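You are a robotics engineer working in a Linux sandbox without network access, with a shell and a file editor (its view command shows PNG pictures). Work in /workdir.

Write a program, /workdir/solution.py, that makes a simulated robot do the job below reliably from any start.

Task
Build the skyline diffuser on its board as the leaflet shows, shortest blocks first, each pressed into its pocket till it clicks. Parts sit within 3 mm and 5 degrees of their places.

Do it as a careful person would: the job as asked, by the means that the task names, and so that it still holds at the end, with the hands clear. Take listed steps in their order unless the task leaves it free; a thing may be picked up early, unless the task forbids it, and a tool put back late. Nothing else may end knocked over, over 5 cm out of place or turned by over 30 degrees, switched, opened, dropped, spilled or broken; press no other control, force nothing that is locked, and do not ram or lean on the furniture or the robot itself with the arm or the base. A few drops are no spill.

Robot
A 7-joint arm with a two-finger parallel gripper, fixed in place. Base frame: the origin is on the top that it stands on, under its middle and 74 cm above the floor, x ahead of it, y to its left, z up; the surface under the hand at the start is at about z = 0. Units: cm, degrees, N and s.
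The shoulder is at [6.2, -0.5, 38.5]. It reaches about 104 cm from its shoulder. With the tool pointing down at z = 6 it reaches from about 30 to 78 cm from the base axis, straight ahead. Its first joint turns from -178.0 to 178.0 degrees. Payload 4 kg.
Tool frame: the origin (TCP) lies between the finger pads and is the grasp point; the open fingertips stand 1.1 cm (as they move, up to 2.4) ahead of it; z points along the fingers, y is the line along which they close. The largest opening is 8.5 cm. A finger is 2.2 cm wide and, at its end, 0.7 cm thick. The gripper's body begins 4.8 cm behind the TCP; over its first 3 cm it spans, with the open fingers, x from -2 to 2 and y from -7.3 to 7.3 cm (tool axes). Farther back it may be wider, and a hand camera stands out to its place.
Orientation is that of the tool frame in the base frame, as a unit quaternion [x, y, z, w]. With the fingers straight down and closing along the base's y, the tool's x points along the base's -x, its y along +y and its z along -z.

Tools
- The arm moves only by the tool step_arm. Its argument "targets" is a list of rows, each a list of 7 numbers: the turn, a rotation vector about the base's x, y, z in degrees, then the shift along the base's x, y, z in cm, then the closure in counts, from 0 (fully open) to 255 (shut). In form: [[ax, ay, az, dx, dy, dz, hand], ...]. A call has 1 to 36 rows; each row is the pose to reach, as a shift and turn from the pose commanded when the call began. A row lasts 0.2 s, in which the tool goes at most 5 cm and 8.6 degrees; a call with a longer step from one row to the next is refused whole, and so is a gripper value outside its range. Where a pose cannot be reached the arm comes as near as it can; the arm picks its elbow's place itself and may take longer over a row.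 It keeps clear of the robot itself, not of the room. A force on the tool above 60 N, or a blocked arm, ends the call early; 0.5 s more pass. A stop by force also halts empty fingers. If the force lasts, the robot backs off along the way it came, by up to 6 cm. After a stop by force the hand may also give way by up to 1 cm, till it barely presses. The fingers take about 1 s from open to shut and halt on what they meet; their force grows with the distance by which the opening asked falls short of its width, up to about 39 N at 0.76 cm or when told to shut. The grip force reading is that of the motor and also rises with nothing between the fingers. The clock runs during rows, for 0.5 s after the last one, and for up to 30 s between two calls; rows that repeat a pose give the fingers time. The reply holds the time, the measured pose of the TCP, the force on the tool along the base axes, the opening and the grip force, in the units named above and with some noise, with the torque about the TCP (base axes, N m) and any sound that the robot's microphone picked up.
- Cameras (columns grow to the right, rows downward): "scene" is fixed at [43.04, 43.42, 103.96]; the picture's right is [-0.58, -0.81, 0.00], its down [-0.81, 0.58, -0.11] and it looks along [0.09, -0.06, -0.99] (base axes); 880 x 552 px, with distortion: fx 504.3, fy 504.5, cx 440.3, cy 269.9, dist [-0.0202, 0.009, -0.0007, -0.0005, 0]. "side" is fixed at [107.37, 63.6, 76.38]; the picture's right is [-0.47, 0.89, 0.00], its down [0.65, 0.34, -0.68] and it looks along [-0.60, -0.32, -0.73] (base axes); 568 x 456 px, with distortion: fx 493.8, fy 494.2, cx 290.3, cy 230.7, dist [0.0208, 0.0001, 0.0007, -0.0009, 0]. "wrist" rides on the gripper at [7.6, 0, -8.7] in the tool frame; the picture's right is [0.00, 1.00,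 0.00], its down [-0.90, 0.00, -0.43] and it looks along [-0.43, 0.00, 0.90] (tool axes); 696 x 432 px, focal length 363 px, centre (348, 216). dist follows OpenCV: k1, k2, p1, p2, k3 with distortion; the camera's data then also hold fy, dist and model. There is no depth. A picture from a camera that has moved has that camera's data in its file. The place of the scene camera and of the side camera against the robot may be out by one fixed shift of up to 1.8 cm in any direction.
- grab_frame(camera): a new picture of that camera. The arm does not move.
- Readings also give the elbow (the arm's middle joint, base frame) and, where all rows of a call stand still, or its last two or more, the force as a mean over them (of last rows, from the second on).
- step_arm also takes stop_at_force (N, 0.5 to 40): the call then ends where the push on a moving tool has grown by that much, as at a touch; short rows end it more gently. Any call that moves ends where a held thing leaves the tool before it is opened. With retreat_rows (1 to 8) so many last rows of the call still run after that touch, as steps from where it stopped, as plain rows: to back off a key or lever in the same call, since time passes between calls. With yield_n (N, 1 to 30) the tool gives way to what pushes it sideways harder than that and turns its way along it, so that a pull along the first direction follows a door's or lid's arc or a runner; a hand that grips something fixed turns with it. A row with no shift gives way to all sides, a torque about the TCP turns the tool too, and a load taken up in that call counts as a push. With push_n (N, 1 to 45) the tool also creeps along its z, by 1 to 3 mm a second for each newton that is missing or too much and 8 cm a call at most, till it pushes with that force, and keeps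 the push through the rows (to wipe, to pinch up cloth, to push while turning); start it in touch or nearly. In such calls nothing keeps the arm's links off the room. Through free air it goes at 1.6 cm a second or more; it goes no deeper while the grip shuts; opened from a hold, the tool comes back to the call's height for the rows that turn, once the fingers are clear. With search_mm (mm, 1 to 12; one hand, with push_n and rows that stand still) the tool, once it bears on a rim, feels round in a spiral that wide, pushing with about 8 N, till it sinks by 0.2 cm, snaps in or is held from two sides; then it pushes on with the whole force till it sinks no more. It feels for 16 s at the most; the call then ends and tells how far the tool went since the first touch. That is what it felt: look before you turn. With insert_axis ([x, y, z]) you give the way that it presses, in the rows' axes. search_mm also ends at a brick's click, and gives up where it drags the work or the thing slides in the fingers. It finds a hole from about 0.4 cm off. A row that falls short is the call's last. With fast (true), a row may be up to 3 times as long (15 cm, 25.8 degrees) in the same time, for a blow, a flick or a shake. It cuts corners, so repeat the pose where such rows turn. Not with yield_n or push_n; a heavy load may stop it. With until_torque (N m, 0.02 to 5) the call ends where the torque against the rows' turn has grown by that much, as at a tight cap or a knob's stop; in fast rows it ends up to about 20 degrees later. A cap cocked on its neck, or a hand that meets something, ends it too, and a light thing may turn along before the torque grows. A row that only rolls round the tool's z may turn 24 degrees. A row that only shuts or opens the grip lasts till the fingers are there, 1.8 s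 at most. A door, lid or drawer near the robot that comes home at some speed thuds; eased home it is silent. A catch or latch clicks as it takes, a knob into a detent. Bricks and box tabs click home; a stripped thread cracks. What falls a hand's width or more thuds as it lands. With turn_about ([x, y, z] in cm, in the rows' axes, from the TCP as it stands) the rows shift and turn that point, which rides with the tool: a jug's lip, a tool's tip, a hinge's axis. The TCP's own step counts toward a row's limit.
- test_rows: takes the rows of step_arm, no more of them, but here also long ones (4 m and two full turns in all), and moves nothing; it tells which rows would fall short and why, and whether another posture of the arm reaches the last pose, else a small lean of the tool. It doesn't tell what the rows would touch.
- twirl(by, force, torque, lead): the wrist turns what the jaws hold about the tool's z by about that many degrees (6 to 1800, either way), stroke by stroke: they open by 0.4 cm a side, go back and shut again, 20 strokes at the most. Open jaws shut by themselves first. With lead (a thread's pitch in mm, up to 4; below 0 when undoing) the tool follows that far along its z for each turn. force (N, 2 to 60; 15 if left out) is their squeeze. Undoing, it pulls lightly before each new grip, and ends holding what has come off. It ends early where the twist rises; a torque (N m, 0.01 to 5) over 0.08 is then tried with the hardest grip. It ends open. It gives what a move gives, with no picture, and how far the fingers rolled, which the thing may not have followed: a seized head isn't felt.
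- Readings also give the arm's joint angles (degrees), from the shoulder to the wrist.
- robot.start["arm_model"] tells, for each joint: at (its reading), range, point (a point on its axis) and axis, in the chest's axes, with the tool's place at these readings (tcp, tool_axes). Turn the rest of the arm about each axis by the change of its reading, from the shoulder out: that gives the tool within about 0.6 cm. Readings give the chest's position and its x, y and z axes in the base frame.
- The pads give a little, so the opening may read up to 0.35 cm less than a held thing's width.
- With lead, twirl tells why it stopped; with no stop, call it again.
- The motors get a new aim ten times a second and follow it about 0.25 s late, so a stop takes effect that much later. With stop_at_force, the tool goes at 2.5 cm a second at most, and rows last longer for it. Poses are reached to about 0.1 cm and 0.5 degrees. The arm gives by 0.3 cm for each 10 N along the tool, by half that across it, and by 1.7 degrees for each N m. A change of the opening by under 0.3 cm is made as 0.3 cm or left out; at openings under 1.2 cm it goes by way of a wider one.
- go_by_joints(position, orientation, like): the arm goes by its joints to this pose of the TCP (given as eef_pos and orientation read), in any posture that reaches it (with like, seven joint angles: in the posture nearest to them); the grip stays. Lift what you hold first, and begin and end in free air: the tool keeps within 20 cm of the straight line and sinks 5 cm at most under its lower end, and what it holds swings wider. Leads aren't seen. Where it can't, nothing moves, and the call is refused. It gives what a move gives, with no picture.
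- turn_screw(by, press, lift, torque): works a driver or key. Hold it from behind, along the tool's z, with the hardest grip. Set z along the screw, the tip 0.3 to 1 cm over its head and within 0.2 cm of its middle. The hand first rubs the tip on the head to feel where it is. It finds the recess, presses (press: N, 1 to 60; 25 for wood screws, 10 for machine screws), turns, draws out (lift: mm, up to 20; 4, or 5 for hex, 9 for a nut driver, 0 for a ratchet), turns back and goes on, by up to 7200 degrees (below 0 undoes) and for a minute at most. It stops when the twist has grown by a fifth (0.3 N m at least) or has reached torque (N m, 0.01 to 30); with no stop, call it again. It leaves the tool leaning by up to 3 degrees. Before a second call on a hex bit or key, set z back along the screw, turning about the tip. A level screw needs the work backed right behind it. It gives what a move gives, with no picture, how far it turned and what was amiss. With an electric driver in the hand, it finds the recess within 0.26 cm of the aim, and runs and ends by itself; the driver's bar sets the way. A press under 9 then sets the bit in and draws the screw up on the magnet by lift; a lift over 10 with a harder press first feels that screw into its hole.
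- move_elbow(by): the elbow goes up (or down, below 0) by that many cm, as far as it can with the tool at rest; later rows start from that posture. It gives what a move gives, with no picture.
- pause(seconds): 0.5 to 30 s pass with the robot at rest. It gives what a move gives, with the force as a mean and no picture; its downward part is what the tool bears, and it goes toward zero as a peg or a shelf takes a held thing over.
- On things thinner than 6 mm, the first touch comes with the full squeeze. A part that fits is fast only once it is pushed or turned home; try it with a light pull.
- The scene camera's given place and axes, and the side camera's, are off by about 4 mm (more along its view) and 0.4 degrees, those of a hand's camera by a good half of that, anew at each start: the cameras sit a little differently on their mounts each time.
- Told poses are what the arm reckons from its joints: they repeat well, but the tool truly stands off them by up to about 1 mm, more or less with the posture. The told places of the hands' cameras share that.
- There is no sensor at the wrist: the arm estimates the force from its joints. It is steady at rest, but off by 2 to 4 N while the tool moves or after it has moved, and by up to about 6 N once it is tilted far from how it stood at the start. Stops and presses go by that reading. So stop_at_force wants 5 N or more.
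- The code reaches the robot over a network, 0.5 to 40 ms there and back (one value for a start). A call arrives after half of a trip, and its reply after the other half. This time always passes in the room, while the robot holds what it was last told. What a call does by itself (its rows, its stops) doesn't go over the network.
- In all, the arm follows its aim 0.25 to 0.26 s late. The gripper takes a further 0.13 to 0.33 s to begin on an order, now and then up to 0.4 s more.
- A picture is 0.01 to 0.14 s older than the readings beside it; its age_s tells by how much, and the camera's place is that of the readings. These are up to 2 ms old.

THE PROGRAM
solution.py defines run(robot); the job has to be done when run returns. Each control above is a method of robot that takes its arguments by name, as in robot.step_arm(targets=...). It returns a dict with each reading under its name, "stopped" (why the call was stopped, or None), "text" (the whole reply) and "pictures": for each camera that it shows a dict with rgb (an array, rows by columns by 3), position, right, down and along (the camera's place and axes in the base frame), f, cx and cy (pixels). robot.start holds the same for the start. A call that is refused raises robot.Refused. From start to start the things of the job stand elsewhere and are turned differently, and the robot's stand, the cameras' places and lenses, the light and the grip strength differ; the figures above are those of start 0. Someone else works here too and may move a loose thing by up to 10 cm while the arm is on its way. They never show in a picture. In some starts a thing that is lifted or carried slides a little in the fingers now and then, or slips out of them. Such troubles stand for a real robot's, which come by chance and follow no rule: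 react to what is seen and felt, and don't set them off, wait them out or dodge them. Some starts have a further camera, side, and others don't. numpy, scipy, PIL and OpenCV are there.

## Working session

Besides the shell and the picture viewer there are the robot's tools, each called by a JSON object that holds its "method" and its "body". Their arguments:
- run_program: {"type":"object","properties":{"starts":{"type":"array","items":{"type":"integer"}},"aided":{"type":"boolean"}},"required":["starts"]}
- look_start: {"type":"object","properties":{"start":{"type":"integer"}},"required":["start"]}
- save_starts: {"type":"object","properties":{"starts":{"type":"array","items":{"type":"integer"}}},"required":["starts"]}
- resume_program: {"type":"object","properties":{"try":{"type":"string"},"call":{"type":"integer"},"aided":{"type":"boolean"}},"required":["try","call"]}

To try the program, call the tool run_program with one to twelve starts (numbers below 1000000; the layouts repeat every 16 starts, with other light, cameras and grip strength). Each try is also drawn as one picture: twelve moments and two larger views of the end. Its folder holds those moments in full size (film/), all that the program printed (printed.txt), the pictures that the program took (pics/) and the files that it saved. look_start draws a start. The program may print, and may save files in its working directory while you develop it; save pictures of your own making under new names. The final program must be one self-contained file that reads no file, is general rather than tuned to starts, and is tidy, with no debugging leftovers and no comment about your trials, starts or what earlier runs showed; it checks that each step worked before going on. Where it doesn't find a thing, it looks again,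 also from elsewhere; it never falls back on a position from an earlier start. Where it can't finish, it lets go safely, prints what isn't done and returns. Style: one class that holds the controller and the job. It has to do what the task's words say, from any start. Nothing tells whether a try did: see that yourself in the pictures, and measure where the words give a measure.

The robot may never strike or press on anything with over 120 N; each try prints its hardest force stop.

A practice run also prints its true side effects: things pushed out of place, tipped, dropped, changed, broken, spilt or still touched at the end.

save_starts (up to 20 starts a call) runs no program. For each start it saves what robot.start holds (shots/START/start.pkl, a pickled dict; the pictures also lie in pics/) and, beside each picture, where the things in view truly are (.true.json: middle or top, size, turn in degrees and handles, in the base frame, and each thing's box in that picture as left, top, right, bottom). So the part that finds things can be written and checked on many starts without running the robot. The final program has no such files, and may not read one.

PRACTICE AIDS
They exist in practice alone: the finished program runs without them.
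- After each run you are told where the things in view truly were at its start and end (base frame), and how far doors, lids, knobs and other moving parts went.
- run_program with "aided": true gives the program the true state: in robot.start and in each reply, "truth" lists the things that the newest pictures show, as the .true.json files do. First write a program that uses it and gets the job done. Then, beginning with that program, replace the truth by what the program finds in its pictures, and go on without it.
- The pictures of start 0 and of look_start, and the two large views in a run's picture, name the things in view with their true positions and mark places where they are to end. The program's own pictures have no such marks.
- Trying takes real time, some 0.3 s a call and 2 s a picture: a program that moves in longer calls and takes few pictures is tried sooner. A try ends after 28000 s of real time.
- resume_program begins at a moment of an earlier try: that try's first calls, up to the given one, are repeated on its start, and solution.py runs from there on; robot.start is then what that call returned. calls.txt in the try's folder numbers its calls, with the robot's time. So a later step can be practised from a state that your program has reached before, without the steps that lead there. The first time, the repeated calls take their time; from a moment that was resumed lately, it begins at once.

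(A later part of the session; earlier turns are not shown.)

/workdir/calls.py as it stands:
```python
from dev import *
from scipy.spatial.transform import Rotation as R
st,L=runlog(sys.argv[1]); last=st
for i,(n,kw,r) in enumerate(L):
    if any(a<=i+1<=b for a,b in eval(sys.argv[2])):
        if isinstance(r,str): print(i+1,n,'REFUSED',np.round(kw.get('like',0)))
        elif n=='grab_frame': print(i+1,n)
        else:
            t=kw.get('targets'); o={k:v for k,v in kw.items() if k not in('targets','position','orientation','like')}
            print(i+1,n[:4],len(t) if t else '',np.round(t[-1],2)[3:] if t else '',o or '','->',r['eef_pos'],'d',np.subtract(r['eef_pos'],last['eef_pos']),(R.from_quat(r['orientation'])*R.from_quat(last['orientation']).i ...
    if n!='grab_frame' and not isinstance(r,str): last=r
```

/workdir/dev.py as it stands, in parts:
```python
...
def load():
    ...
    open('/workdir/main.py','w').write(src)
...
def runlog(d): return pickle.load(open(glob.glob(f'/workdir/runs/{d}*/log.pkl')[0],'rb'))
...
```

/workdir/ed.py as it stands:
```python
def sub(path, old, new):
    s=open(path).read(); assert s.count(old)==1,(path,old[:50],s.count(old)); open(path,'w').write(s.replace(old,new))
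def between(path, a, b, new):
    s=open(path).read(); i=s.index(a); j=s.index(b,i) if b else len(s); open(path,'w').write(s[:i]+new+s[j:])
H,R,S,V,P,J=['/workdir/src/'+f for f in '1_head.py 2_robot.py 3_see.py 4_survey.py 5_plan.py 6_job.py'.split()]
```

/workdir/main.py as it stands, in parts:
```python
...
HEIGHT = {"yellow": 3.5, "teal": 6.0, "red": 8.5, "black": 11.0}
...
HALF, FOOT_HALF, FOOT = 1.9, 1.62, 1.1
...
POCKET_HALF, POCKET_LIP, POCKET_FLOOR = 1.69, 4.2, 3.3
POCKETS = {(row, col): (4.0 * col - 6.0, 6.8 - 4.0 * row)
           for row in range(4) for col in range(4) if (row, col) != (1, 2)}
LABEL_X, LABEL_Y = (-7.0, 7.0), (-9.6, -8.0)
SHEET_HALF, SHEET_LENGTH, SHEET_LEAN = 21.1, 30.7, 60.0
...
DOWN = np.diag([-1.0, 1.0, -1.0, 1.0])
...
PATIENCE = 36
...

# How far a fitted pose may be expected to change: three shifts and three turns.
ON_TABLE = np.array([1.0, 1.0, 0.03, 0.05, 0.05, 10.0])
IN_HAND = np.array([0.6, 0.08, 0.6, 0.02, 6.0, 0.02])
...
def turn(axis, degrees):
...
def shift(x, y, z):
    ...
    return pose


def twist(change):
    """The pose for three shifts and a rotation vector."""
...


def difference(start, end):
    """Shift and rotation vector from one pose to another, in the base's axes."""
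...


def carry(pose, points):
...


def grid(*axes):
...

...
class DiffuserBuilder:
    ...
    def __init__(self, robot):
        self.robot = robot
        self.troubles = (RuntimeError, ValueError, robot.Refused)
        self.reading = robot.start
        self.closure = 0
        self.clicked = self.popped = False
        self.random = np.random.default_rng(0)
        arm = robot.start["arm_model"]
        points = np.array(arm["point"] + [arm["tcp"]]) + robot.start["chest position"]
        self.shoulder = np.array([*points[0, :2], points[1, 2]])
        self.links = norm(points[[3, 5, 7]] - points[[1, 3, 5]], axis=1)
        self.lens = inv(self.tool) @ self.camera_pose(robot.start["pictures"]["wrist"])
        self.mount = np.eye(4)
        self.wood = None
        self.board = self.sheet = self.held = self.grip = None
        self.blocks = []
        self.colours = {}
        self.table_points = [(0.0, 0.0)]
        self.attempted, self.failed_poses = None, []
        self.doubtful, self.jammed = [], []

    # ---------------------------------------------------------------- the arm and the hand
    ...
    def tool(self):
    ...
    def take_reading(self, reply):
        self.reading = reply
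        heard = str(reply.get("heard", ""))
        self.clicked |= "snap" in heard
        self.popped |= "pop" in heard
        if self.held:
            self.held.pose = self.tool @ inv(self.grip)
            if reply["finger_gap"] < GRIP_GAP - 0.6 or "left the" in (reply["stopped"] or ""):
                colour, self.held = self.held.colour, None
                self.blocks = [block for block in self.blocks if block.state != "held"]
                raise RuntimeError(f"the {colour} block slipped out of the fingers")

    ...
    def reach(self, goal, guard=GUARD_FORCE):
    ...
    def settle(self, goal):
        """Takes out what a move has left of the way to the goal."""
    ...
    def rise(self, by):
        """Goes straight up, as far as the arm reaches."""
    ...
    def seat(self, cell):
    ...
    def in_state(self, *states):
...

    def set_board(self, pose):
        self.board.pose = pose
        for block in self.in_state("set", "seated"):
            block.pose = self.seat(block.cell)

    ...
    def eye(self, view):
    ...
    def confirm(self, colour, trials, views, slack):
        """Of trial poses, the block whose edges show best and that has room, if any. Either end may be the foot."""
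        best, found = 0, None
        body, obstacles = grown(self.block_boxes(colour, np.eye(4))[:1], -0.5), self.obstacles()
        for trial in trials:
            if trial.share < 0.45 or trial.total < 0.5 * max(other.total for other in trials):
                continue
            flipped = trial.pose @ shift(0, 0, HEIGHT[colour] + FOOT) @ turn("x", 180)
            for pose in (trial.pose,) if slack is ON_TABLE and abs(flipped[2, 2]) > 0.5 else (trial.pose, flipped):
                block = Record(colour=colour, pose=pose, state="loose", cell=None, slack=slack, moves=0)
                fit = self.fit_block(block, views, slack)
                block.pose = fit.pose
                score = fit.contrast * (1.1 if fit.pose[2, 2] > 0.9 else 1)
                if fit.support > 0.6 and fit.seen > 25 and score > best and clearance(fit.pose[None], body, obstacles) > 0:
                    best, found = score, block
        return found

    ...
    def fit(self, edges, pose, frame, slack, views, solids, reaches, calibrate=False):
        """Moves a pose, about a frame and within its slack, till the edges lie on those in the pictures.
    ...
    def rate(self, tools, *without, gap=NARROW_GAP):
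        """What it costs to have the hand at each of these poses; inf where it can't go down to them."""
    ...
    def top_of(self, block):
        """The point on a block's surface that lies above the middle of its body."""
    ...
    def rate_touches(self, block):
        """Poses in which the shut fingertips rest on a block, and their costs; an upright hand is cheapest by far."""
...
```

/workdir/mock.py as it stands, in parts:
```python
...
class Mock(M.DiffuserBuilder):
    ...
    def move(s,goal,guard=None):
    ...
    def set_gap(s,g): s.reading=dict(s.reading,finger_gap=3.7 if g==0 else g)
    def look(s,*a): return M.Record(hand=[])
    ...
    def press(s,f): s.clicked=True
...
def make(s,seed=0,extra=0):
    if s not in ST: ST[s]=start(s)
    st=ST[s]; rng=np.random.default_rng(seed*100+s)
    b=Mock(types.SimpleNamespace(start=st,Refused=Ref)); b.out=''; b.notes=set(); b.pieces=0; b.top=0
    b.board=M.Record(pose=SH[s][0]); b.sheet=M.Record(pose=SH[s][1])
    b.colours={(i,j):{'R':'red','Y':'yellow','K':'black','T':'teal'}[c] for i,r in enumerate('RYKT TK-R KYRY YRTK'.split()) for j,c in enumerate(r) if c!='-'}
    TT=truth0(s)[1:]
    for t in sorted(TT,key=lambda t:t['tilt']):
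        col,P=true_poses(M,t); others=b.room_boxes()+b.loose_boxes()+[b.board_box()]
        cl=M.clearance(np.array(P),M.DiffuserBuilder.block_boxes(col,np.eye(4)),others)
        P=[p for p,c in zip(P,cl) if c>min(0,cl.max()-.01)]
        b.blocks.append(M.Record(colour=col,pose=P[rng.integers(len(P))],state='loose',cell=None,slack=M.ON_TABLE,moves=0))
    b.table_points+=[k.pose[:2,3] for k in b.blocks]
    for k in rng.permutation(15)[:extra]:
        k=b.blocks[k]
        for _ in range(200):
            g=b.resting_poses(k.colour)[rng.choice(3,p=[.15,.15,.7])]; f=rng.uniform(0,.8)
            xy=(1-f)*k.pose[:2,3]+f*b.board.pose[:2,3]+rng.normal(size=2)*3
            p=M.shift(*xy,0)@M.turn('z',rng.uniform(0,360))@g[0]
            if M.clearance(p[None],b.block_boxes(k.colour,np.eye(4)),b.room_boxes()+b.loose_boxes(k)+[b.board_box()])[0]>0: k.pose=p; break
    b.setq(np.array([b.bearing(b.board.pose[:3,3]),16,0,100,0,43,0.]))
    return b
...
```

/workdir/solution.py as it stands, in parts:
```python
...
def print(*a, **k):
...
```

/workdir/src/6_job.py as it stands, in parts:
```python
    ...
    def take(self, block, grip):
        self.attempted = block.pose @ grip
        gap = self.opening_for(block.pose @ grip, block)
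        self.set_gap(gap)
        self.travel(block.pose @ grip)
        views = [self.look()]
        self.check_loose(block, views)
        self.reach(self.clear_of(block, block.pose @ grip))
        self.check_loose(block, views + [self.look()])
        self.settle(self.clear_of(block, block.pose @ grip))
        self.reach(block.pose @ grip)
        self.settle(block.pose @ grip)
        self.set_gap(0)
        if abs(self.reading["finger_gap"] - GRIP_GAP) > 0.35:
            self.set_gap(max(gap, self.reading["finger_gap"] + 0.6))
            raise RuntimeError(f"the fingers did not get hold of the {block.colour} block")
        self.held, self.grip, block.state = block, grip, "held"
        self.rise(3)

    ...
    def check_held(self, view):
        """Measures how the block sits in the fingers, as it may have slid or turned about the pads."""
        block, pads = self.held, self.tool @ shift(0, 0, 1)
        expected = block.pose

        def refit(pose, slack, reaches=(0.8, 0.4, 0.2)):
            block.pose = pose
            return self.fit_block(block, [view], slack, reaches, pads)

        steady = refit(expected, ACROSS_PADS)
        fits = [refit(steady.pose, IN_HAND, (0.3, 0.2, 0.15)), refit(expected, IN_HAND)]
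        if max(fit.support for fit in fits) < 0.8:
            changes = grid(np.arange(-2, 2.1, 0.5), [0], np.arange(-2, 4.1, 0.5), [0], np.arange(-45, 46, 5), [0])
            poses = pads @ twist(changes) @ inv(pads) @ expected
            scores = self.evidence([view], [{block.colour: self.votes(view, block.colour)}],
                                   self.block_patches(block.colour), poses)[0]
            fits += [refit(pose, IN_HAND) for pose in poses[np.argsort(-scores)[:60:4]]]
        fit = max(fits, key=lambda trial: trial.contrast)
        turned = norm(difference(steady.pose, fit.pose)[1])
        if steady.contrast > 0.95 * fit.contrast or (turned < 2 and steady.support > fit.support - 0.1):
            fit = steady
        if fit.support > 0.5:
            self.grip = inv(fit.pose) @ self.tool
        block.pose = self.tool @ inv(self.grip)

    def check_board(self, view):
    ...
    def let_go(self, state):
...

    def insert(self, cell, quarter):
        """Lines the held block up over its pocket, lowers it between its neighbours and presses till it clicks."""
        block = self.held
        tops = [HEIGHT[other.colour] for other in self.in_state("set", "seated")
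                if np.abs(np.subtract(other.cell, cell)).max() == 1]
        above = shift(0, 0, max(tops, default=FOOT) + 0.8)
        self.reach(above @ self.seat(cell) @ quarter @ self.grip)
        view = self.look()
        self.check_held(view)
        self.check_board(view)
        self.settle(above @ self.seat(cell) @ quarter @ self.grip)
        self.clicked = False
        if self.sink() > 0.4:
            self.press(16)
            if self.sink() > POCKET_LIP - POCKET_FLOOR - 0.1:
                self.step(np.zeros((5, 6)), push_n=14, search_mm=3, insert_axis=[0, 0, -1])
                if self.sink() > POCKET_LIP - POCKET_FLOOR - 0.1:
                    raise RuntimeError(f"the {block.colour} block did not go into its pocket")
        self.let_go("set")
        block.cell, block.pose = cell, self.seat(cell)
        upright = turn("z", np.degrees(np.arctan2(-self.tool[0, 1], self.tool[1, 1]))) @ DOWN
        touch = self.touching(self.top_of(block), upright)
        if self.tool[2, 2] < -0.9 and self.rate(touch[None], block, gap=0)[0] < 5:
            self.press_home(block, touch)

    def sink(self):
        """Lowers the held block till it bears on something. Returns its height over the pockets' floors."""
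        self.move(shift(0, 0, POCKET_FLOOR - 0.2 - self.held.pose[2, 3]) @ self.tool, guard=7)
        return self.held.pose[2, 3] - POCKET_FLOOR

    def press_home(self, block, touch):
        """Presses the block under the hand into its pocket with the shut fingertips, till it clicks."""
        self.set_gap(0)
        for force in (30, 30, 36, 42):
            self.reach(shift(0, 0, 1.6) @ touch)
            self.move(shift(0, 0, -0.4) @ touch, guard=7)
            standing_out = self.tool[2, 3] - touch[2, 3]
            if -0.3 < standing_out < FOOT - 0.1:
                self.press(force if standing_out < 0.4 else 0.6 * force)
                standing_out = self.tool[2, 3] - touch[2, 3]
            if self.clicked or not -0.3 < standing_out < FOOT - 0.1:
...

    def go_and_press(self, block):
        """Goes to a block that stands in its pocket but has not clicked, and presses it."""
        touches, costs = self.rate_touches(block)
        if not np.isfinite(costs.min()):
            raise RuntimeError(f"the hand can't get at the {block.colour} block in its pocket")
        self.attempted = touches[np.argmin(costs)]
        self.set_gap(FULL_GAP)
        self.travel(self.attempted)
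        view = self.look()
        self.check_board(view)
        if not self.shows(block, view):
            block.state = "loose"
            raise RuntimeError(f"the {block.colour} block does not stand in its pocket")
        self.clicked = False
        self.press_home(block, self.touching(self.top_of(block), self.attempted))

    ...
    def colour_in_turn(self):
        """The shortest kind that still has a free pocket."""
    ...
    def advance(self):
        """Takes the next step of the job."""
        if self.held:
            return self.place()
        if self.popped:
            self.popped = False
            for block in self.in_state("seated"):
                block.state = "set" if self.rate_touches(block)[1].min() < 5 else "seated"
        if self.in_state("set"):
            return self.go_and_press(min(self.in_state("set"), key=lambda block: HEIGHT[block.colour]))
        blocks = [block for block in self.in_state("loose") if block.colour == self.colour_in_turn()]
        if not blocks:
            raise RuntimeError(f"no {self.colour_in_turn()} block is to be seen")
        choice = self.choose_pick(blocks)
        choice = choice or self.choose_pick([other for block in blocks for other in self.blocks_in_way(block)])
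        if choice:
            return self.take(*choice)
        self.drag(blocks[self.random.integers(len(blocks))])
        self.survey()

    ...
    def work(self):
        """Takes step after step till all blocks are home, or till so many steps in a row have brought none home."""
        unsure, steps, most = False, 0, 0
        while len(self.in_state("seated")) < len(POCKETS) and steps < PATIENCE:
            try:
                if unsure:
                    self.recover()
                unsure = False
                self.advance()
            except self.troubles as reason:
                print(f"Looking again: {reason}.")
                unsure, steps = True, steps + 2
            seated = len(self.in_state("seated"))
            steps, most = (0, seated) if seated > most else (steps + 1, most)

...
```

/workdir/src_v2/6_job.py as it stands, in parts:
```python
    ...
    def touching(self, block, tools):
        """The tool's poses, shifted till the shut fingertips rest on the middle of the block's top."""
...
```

```bash
cd /workdir; cat > t31.py <<'E'
from dev import *
from scipy.spatial.transform import Rotation as R
rows=pickle.load(open('ins.pkl','rb')); C={}
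for run,i,h,ex,ey,z,tilt,yw,dx,dy,lean in rows:
    if run not in C: C[run]=runlog('01[1245]_start'+run)[1]
    L=C[run]; z0=L[i-1][2]['eef_pos'][2]
    if z<.4 or len(L[i][1].get('targets',[]))!=10: continue
    p=L[i][2]; z1=L[i+2][2]['eef_pos'][2]-z0+z
    if z1>.4:
        so=[r['eef_pos'][2]-2.4*0-(3.3+h+2.42) for n,k,r in L[i+3:i+14] if n=='step_arm' and k.get('stop_at_force')==7 and r['finger_gap']<1]
        ax=R.from_quat(p['orientation']).as_matrix(); y=ax[:2,1]/np.linalg.norm(ax[:2,1]); xx=np.array([-y[1],y[0]]); F=np.array(p['contact_force'])
        print(run,i,h,f'e {ex:.2f} {ey:.2f} z {z:.2f}->{z1:.2f} lean {lean:.0f} t{tilt} F {F[:2]@xx:.0f} {F[:2]@y:.0f} {F[2]:.0f}','S' if 'search_mm' in L[i+3][1] else '','out',np.round(so[:1],2))
L=C['327']; print({k:v for k,v in L[997][2].items() if k in('heard','stopped')},[L[j][2].get('heard') for j in range(993,1004)])
E
python t31.py; python calls.py 014_start325 '[(141,153)]' | cut -c1-200; grep -l pop runs/*/printed.txt
```

```text
101 108 3.5 e 0.14 -0.10 z 0.78->0.75 lean 0 t1 F -1 3 15  out [0.05]
101 176 6.0 e -0.02 -0.03 z 0.78->0.76 lean 0 t0 F -1 2 17  out [0.05]
101 400 8.5 e 0.05 -0.07 z 0.78->0.75 lean 0 t1 F -1 1 15  out [0.04]
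101 645 11.0 e 0.05 -0.06 z 0.85->0.84 lean 0 t1 F -2 1 14  out [0.04]
106 377 8.5 e 0.00 -0.04 z 0.82->0.74 lean 15 t1 F -2 2 15  out [0.16]
106 440 11.0 e 0.16 -0.04 z 5.02->0.81 lean 0 t0 F -2 1 16  out [0.12]
209 232 6.0 e 0.04 -0.03 z 0.76->0.71 lean 1 t1 F -3 4 18  out [0.14]
209 472 8.5 e 0.12 -0.05 z 0.83->0.73 lean 7 t0 F -4 1 12  out [0.15]
209 559 11.0 e 0.04 0.05 z 0.77->0.82 lean 7 t1 F -4 3 17 S out [0.14]
209 648 11.0 e 0.16 -0.07 z 0.85->0.86 lean 7 t1 F -1 1 12  out [0.16]
212 230 6.0 e 0.04 -0.10 z 0.84->0.75 lean 0 t0 F -4 -1 16  out [0.11]
212 355 8.5 e -0.01 -0.08 z 0.83->0.82 lean 15 t0 F 0 2 16  out [0.07]
214 117 3.5 e -0.00 -0.05 z 0.81->0.85 lean 0 t0 F -3 2 15  out [0.12]
216 137 3.5 e -0.01 -0.10 z 0.76->0.79 lean 15 t0 F -2 2 13  out [0.1]
216 305 8.5 e 0.11 0.00 z 0.79->0.74 lean 0 t0 F -2 -1 16  out [0.12]
216 457 11.0 e 0.05 0.06 z 0.65->0.65 lean 0 t1 F 0 1 12  out [0.09]
219 523 11.0 e 0.01 -0.01 z 0.79->0.79 lean 0 t1 F -2 6 13  out [0.11]
220 198 6.0 e -0.01 -0.06 z 0.77->0.81 lean 0 t0 F -6 -2 18  out [0.12]
222 313 6.0 e 0.06 0.07 z 0.80->0.82 lean 7 t0 F -2 -1 15  out [-0.04]
222 461 8.5 e 0.08 -0.03 z 0.79->0.71 lean 0 t0 F -1 -4 15  out [-0.03]
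304 456 8.5 e 0.05 -0.03 z 0.89->0.86 lean 8 t0 F -3 4 17  out [0.15]
304 643 11.0 e 0.17 -0.04 z 2.53->2.50 lean 7 t1 F -1 -0 11 S out [0.16]
311 472 8.5 e 0.08 -0.04 z 0.81->0.72 lean 7 t0 F -3 6 15  out [0.07]
319 159 3.5 e -0.01 -0.02 z 0.74->0.75 lean 15 t0 F -4 -1 16  out [0.13]
319 193 6.0 e 0.07 -0.03 z 0.83->0.77 lean 0 t0 F 2 4 13  out [0.12]
322 160 3.5 e 0.10 -0.07 z 0.50->0.52 lean 0 t0 F 1 3 13  out [0.12]
325 134 3.5 e 0.06 -0.04 z 0.80->0.81 lean 0 t0 F -4 2 13  out [0.77]
326 40 3.5 e 0.02 -0.08 z 0.88->0.88 lean 0 t0 F -4 1 20 S out [0.13]
326 467 11.0 e 0.17 -0.06 z 4.98->0.77 lean 0 t0 F -0 1 -0  out [0.12]
327 590 8.5 e 0.01 -0.02 z 0.79->0.69 lean 0 t0 F -2 2 16  out [0.15]
327 653 11.0 e 0.31 0.06 z 1.04->1.01 lean 7 t1 F -1 -0 15 S out [-0.42]
327 994 11.0 e 0.17 0.03 z 5.07->5.01 lean 0 t1 F -2 1 15 S out []
335 572 11.0 e 0.01 -0.02 z 0.79->0.74 lean 0 t0 F -1 -0 15  out [0.11]
{'stopped': 'stopped in row 5: it sank and bears again, or is held from two sides; the commanded pose is now the measured one'} [None, None, None, None, None, None, None, None, None, None, None]
141 step 2 [ -0.06  -0.06  -0.26 255.  ] {'stop_at_force': 9.0} -> [36.83, -48.25, 10.83] d [-0.06 -0.04 -0.28] [ 0.4 -0.1  0. ] F [-1.0, 0.4, -1.1] [-0.08, 0.0, -0.24] 0.0   
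142 step 5 [  0.    -0.02  -1.98 255.  ] {'stop_at_force': 7} -> [36.86, -48.29, 9.99] d [ 0.03 -0.04 -0.84] [0. 0. 0.] F [-0.8, 0.0, 0.0] [0.14, 0.03, -0.22] 0.0 stopped in row 4: the force on the to
143 step 10 [ -0.15   0.23  -1.01 255.  ]  -> [36.85, -48.28, 9.96] d [-0.01  0.01 -0.03] [-0.6 -0.1 -0. ] F [-1.2, 2.3, 15.0] [0.0, 0.16, -0.19] 0.0   
144 step 4 [  0.14  -0.22   0.98 255.  ]  -> [36.82, -48.25, 9.99] d [-0.03  0.03  0.03] [0.7 0.2 0. ] F [-0.3, 0.0, 0.1] [-0.02, 0.02, -0.21] 0.0   
145 step 3 [  0.01  -0.02   0.86 255.  ] {'stop_at_force': 9.0} -> [36.86, -48.27, 10.8] d [ 0.04 -0.02  0.81] [-0.5  0.   0. ] F [1.5, 1.1, -3.3] [-0.23, 0.28, -0.19] 0.0   
146 step 5 [ -0.03   0.    -1.95 255.  ] {'stop_at_force': 7} -> [36.83, -48.31, 10.01] d [-0.03 -0.04 -0.79] [0. 0. 0.] F [-0.4, 1.5, -0.2] [-0.09, 0.04, -0.08] 0.0 stopped in row 4: the force on the
147 step 10 [ -0.15   0.23  -1.01 255.  ]  -> [36.82, -48.3, 9.98] d [-0.01  0.01 -0.03] [-0.6 -0.   0. ] F [-1.5, 4.1, 14.6] [-0.15, 0.19, -0.09] 0.0   
148 step 4 [  0.14  -0.22   0.98 255.  ]  -> [36.82, -48.31, 10.01] d [ 0.   -0.01  0.03] [ 0.6  0.  -0. ] F [-0.4, 1.2, -0.2] [-0.09, 0.03, -0.08] 0.0   
149 step 3 [  0.01   0.04   0.84 255.  ] {'stop_at_force': 9.0} -> [36.83, -48.2, 10.8] d [0.01 0.11 0.79] [ 0.5 -0.  -0.1] F [0.1, 1.6, 0.0] [-0.47, 0.35, -0.08] 0.0   
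150 step 5 [  0.    -0.07  -1.95 255.  ] {'stop_at_force': 7} -> [36.84, -48.25, 9.99] d [ 0.01 -0.05 -0.81] [0. 0. 0.] F [-0.6, 0.8, 0.7] [-0.02, -0.03, -0.27] 0.0 stopped in row 4: the force on the 
151 step 10 [ -0.17   0.27  -1.21 255.  ]  -> [36.81, -48.25, 9.94] d [-0.03  0.   -0.05] [-0.7 -0.1  0.1] F [-3.1, 1.9, 19.5] [0.05, 0.03, -0.42] 0.0   
152 step 4 [  0.14  -0.27   1.16 255.  ]  -> [36.79, -48.25, 9.97] d [-0.02  0.    0.03] [ 0.5 -0.  -0.1] F [2.5, -1.8, -2.4] [0.19, 0.24, -0.19] 0.0  snap 
153 step 2 [  0.   0.   2. 255.]  -> [36.74, -48.21, 11.97] d [-0.05  0.04  2.  ] [0. 0. 0.] F [0.2, -3.1, -0.9] [0.49, 0.08, -0.02] 0.0   
runs/007_start0/printed.txt
runs/010_start23/printed.txt
```

```bash
cd /workdir; cat > e.py <<'E'
from ed import *
sub(H,"LABEL_X, LABEL_Y =","EASED = 0.007  # a block's eased edges make it look farther off than it is, by this share\nLABEL_X, LABEL_Y =")
sub(R,"""        self.clicked = self.popped = False
""","""        self.clicked = False
""")
sub(R,"        self.doubtful, self.jammed = [], []\n","        self.doubtful, self.jammed, self.shaken = [], [], set()\n")
sub(R,"""        self.popped |= "pop" in heard
""","""        if "pop" in heard:
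            self.shaken = set(POCKETS)
""")
sub(R,"""    def set_board(self, pose):""","""    def neighbours(self, cell):
        return [block for block in self.in_state("set", "seated") if np.abs(np.subtract(block.cell, cell)).max() == 1]

    def set_board(self, pose):""")
sub(S,"cell=None, slack=slack, moves=0)","cell=None, slack=slack, moves=0, was_home=False)")
sub(J,"""        self.held, self.grip, block.state = block, grip, "held"
""","""        miss = np.r_[difference(np.eye(4), inv(block.pose @ grip) @ self.tool)]
        self.held, self.grip, block.state = block, grip @ twist(miss * ALONG_PADS), "held"
""")
sub(H,"\n# How far a fitted","ALONG_PADS = np.array([1, 0, 1, 0, 1, 0])  # the shifts and turns of a block that shutting the fingers leaves alone\n\n# How far a fitted")
sub(J,"""            self.grip = inv(fit.pose) @ self.tool
""","""            sight = carry(fit.pose, [(0, 0, HEIGHT[block.colour] / 2)])[0] - self.eye(view)[:3, 3]
            self.grip = inv(shift(*-EASED * sight) @ fit.pose) @ self.tool
""")
between(J,"    def insert(self","    def go_and_press",'''    def insert(self, cell, quarter):
        """Lines the held block up over its pocket, lowers it between its neighbours and presses till it clicks."""
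        block = self.held
        above = shift(0, 0, max([HEIGHT[other.colour] for other in self.neighbours(cell)], default=FOOT) + 0.8)
        self.reach(above @ self.seat(cell) @ quarter @ self.grip)
        view = self.look()
        self.check_held(view)
        self.check_board(view)
        self.settle(above @ self.seat(cell) @ quarter @ self.grip)
        self.clicked = False
        self.feel_in(cell)
        self.let_go("set")
        block.cell, block.pose, block.was_home = cell, self.seat(cell), False
        upright = turn("z", np.degrees(np.arctan2(-self.tool[0, 1], self.tool[1, 1]))) @ DOWN
        touch = self.touching(self.top_of(block), upright)
        if self.tool[2, 2] < -0.9 and self.rate(touch[None], block, gap=0)[0] < 5:
            self.press_home(block, touch)

    def feel_in(self, cell):
        """Lowers the held block till its foot is past the pocket's lip. Where it catches, it is lifted a little
        and tried beside that spot, first away from a neighbour whose top is at the height of its shoulder."""
        aims = 0.13 * grid(range(-2, 3), range(-2, 3), [0])
        costs = norm(aims, axis=1) + 0.3 * np.abs(aims @ (inv(self.board.pose) @ self.tool)[:3, 1])
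        away = np.zeros(3)
        for _ in range(7):
            pick = np.argmin(costs - 0.7 * aims @ away)
            costs[pick] = np.inf
            self.move(shift(*(self.seat(cell) @ shift(*aims[pick]) - self.held.pose)[:2, 3], 0) @ self.tool)
            height = self.sink()
            if 0.4 < height < FOOT + 0.3:
                self.press(16)
                height = self.sink()
            if height < POCKET_LIP - POCKET_FLOOR:
                return
            self.shaken |= {other.cell for other in self.neighbours(cell)}
            offs = [np.r_[np.subtract(POCKETS[cell], POCKETS[other.cell]), 0] for other in self.neighbours(cell)
                    if abs(HEIGHT[other.colour] - FOOT - height) < 0.5]
            away = sum((off * (4 / norm(off)) ** 4 / 4 for off in offs), np.zeros(3))
            self.rise(0.6)
        raise RuntimeError(f"the {self.held.colour} block did not go into its pocket")

    def sink(self):
        """Lowers the held block till it bears on something. Returns its height over the pockets' floors."""
        self.move(shift(0, 0, POCKET_FLOOR - 0.2 - self.held.pose[2, 3]) @ self.tool, guard=7)
        return self.held.pose[2, 3] - POCKET_FLOOR

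    def press_home(self, block, touch):
        """Presses the block under the hand into its pocket with the shut fingertips, till it clicks."""
        self.set_gap(0)
        for force in (34,) if block.was_home else (30, 30, 36, 42):
            standing_out = self.feel_top(touch)
            if not -0.3 < standing_out < FOOT - 0.1:
                break
            self.press(force if standing_out < 0.4 else 0.6 * force)
            standing_out = self.tool[2, 3] - touch[2, 3]
            if self.clicked:
                standing_out = self.feel_top(touch) if standing_out > 0.3 else standing_out
                break
        self.rise(2)
        if not -0.3 < standing_out < (0.3 if self.clicked else 0.2):
            block.state = "loose"
            self.jammed.append(block.cell)
            raise RuntimeError(f"the {block.colour} block does not sit in its pocket")
        block.state, block.was_home = "seated", True

    def feel_top(self, touch):
        """Sets the fingertips down on a block. Returns how much higher they rest than at that pose."""
        self.reach(shift(0, 0, 1.6) @ touch)
        self.move(shift(0, 0, -0.4) @ touch, guard=7)
        return self.tool[2, 3] - touch[2, 3]

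''')
between(J,"        if self.popped:","        if self.in_state(\"set\"):",'''        for block in self.in_state("seated"):
            if block.cell in self.shaken and self.rate_touches(block)[1].min() < 5:
                block.state = "set"
        self.shaken = set()
''')
sub(J,"""        while len(self.in_state("seated")) < len(POCKETS) and steps < PATIENCE:""","""        while (self.shaken or len(self.in_state("seated")) < len(POCKETS)) and steps < PATIENCE:""")
sub(J,"""        blocks = [block for block in self.in_state("loose") if block.colour == self.colour_in_turn()]
        if not blocks:""","""        if self.colour_in_turn():
            self.fetch()

    def fetch(self):
        \"\"\"Takes a block of the kind in turn, or clears the way to one.\"\"\"
        blocks = [block for block in self.in_state("loose") if block.colour == self.colour_in_turn()]
        if not blocks:""")
E
python e.py; sed -i 's/slack=M.ON_TABLE,moves=0)/slack=M.ON_TABLE,moves=0,was_home=False)/' mock.py; sed -n '/def advance/,/def recover/p' src/6_job.py; python mock.py 0 '[0]' '[13]'
```

```text
    def advance(self):
        """Takes the next step of the job."""
        if self.held:
            return self.place()
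        for block in self.in_state("seated"):
            if block.cell in self.shaken and self.rate_touches(block)[1].min() < 5:
                block.state = "set"
        self.shaken = set()
        if self.in_state("set"):
            return self.go_and_press(min(self.in_state("set"), key=lambda block: HEIGHT[block.colour]))
        if self.colour_in_turn():
            self.fetch()

    def fetch(self):
        """Takes a block of the kind in turn, or clears the way to one."""
        blocks = [block for block in self.in_state("loose") if block.colour == self.colour_in_turn()]
        if not blocks:
            raise RuntimeError(f"no {self.colour_in_turn()} block is to be seen")
        choice = self.choose_pick(blocks)
        choice = choice or self.choose_pick([other for block in blocks for other in self.blocks_in_way(block)])
        if choice:
            return self.take(*choice)
        self.drag(blocks[self.random.integers(len(blocks))])
        self.survey()

    def recover(self):
13 0 15 6s  y0/>0 y8>8 y0/>0 y23/>23 t8/>8 t t8>Tu4@22 t r0/>0 r0/>0 r15/>15 r15/>15 b b0/>0 b8/>8 b  
```

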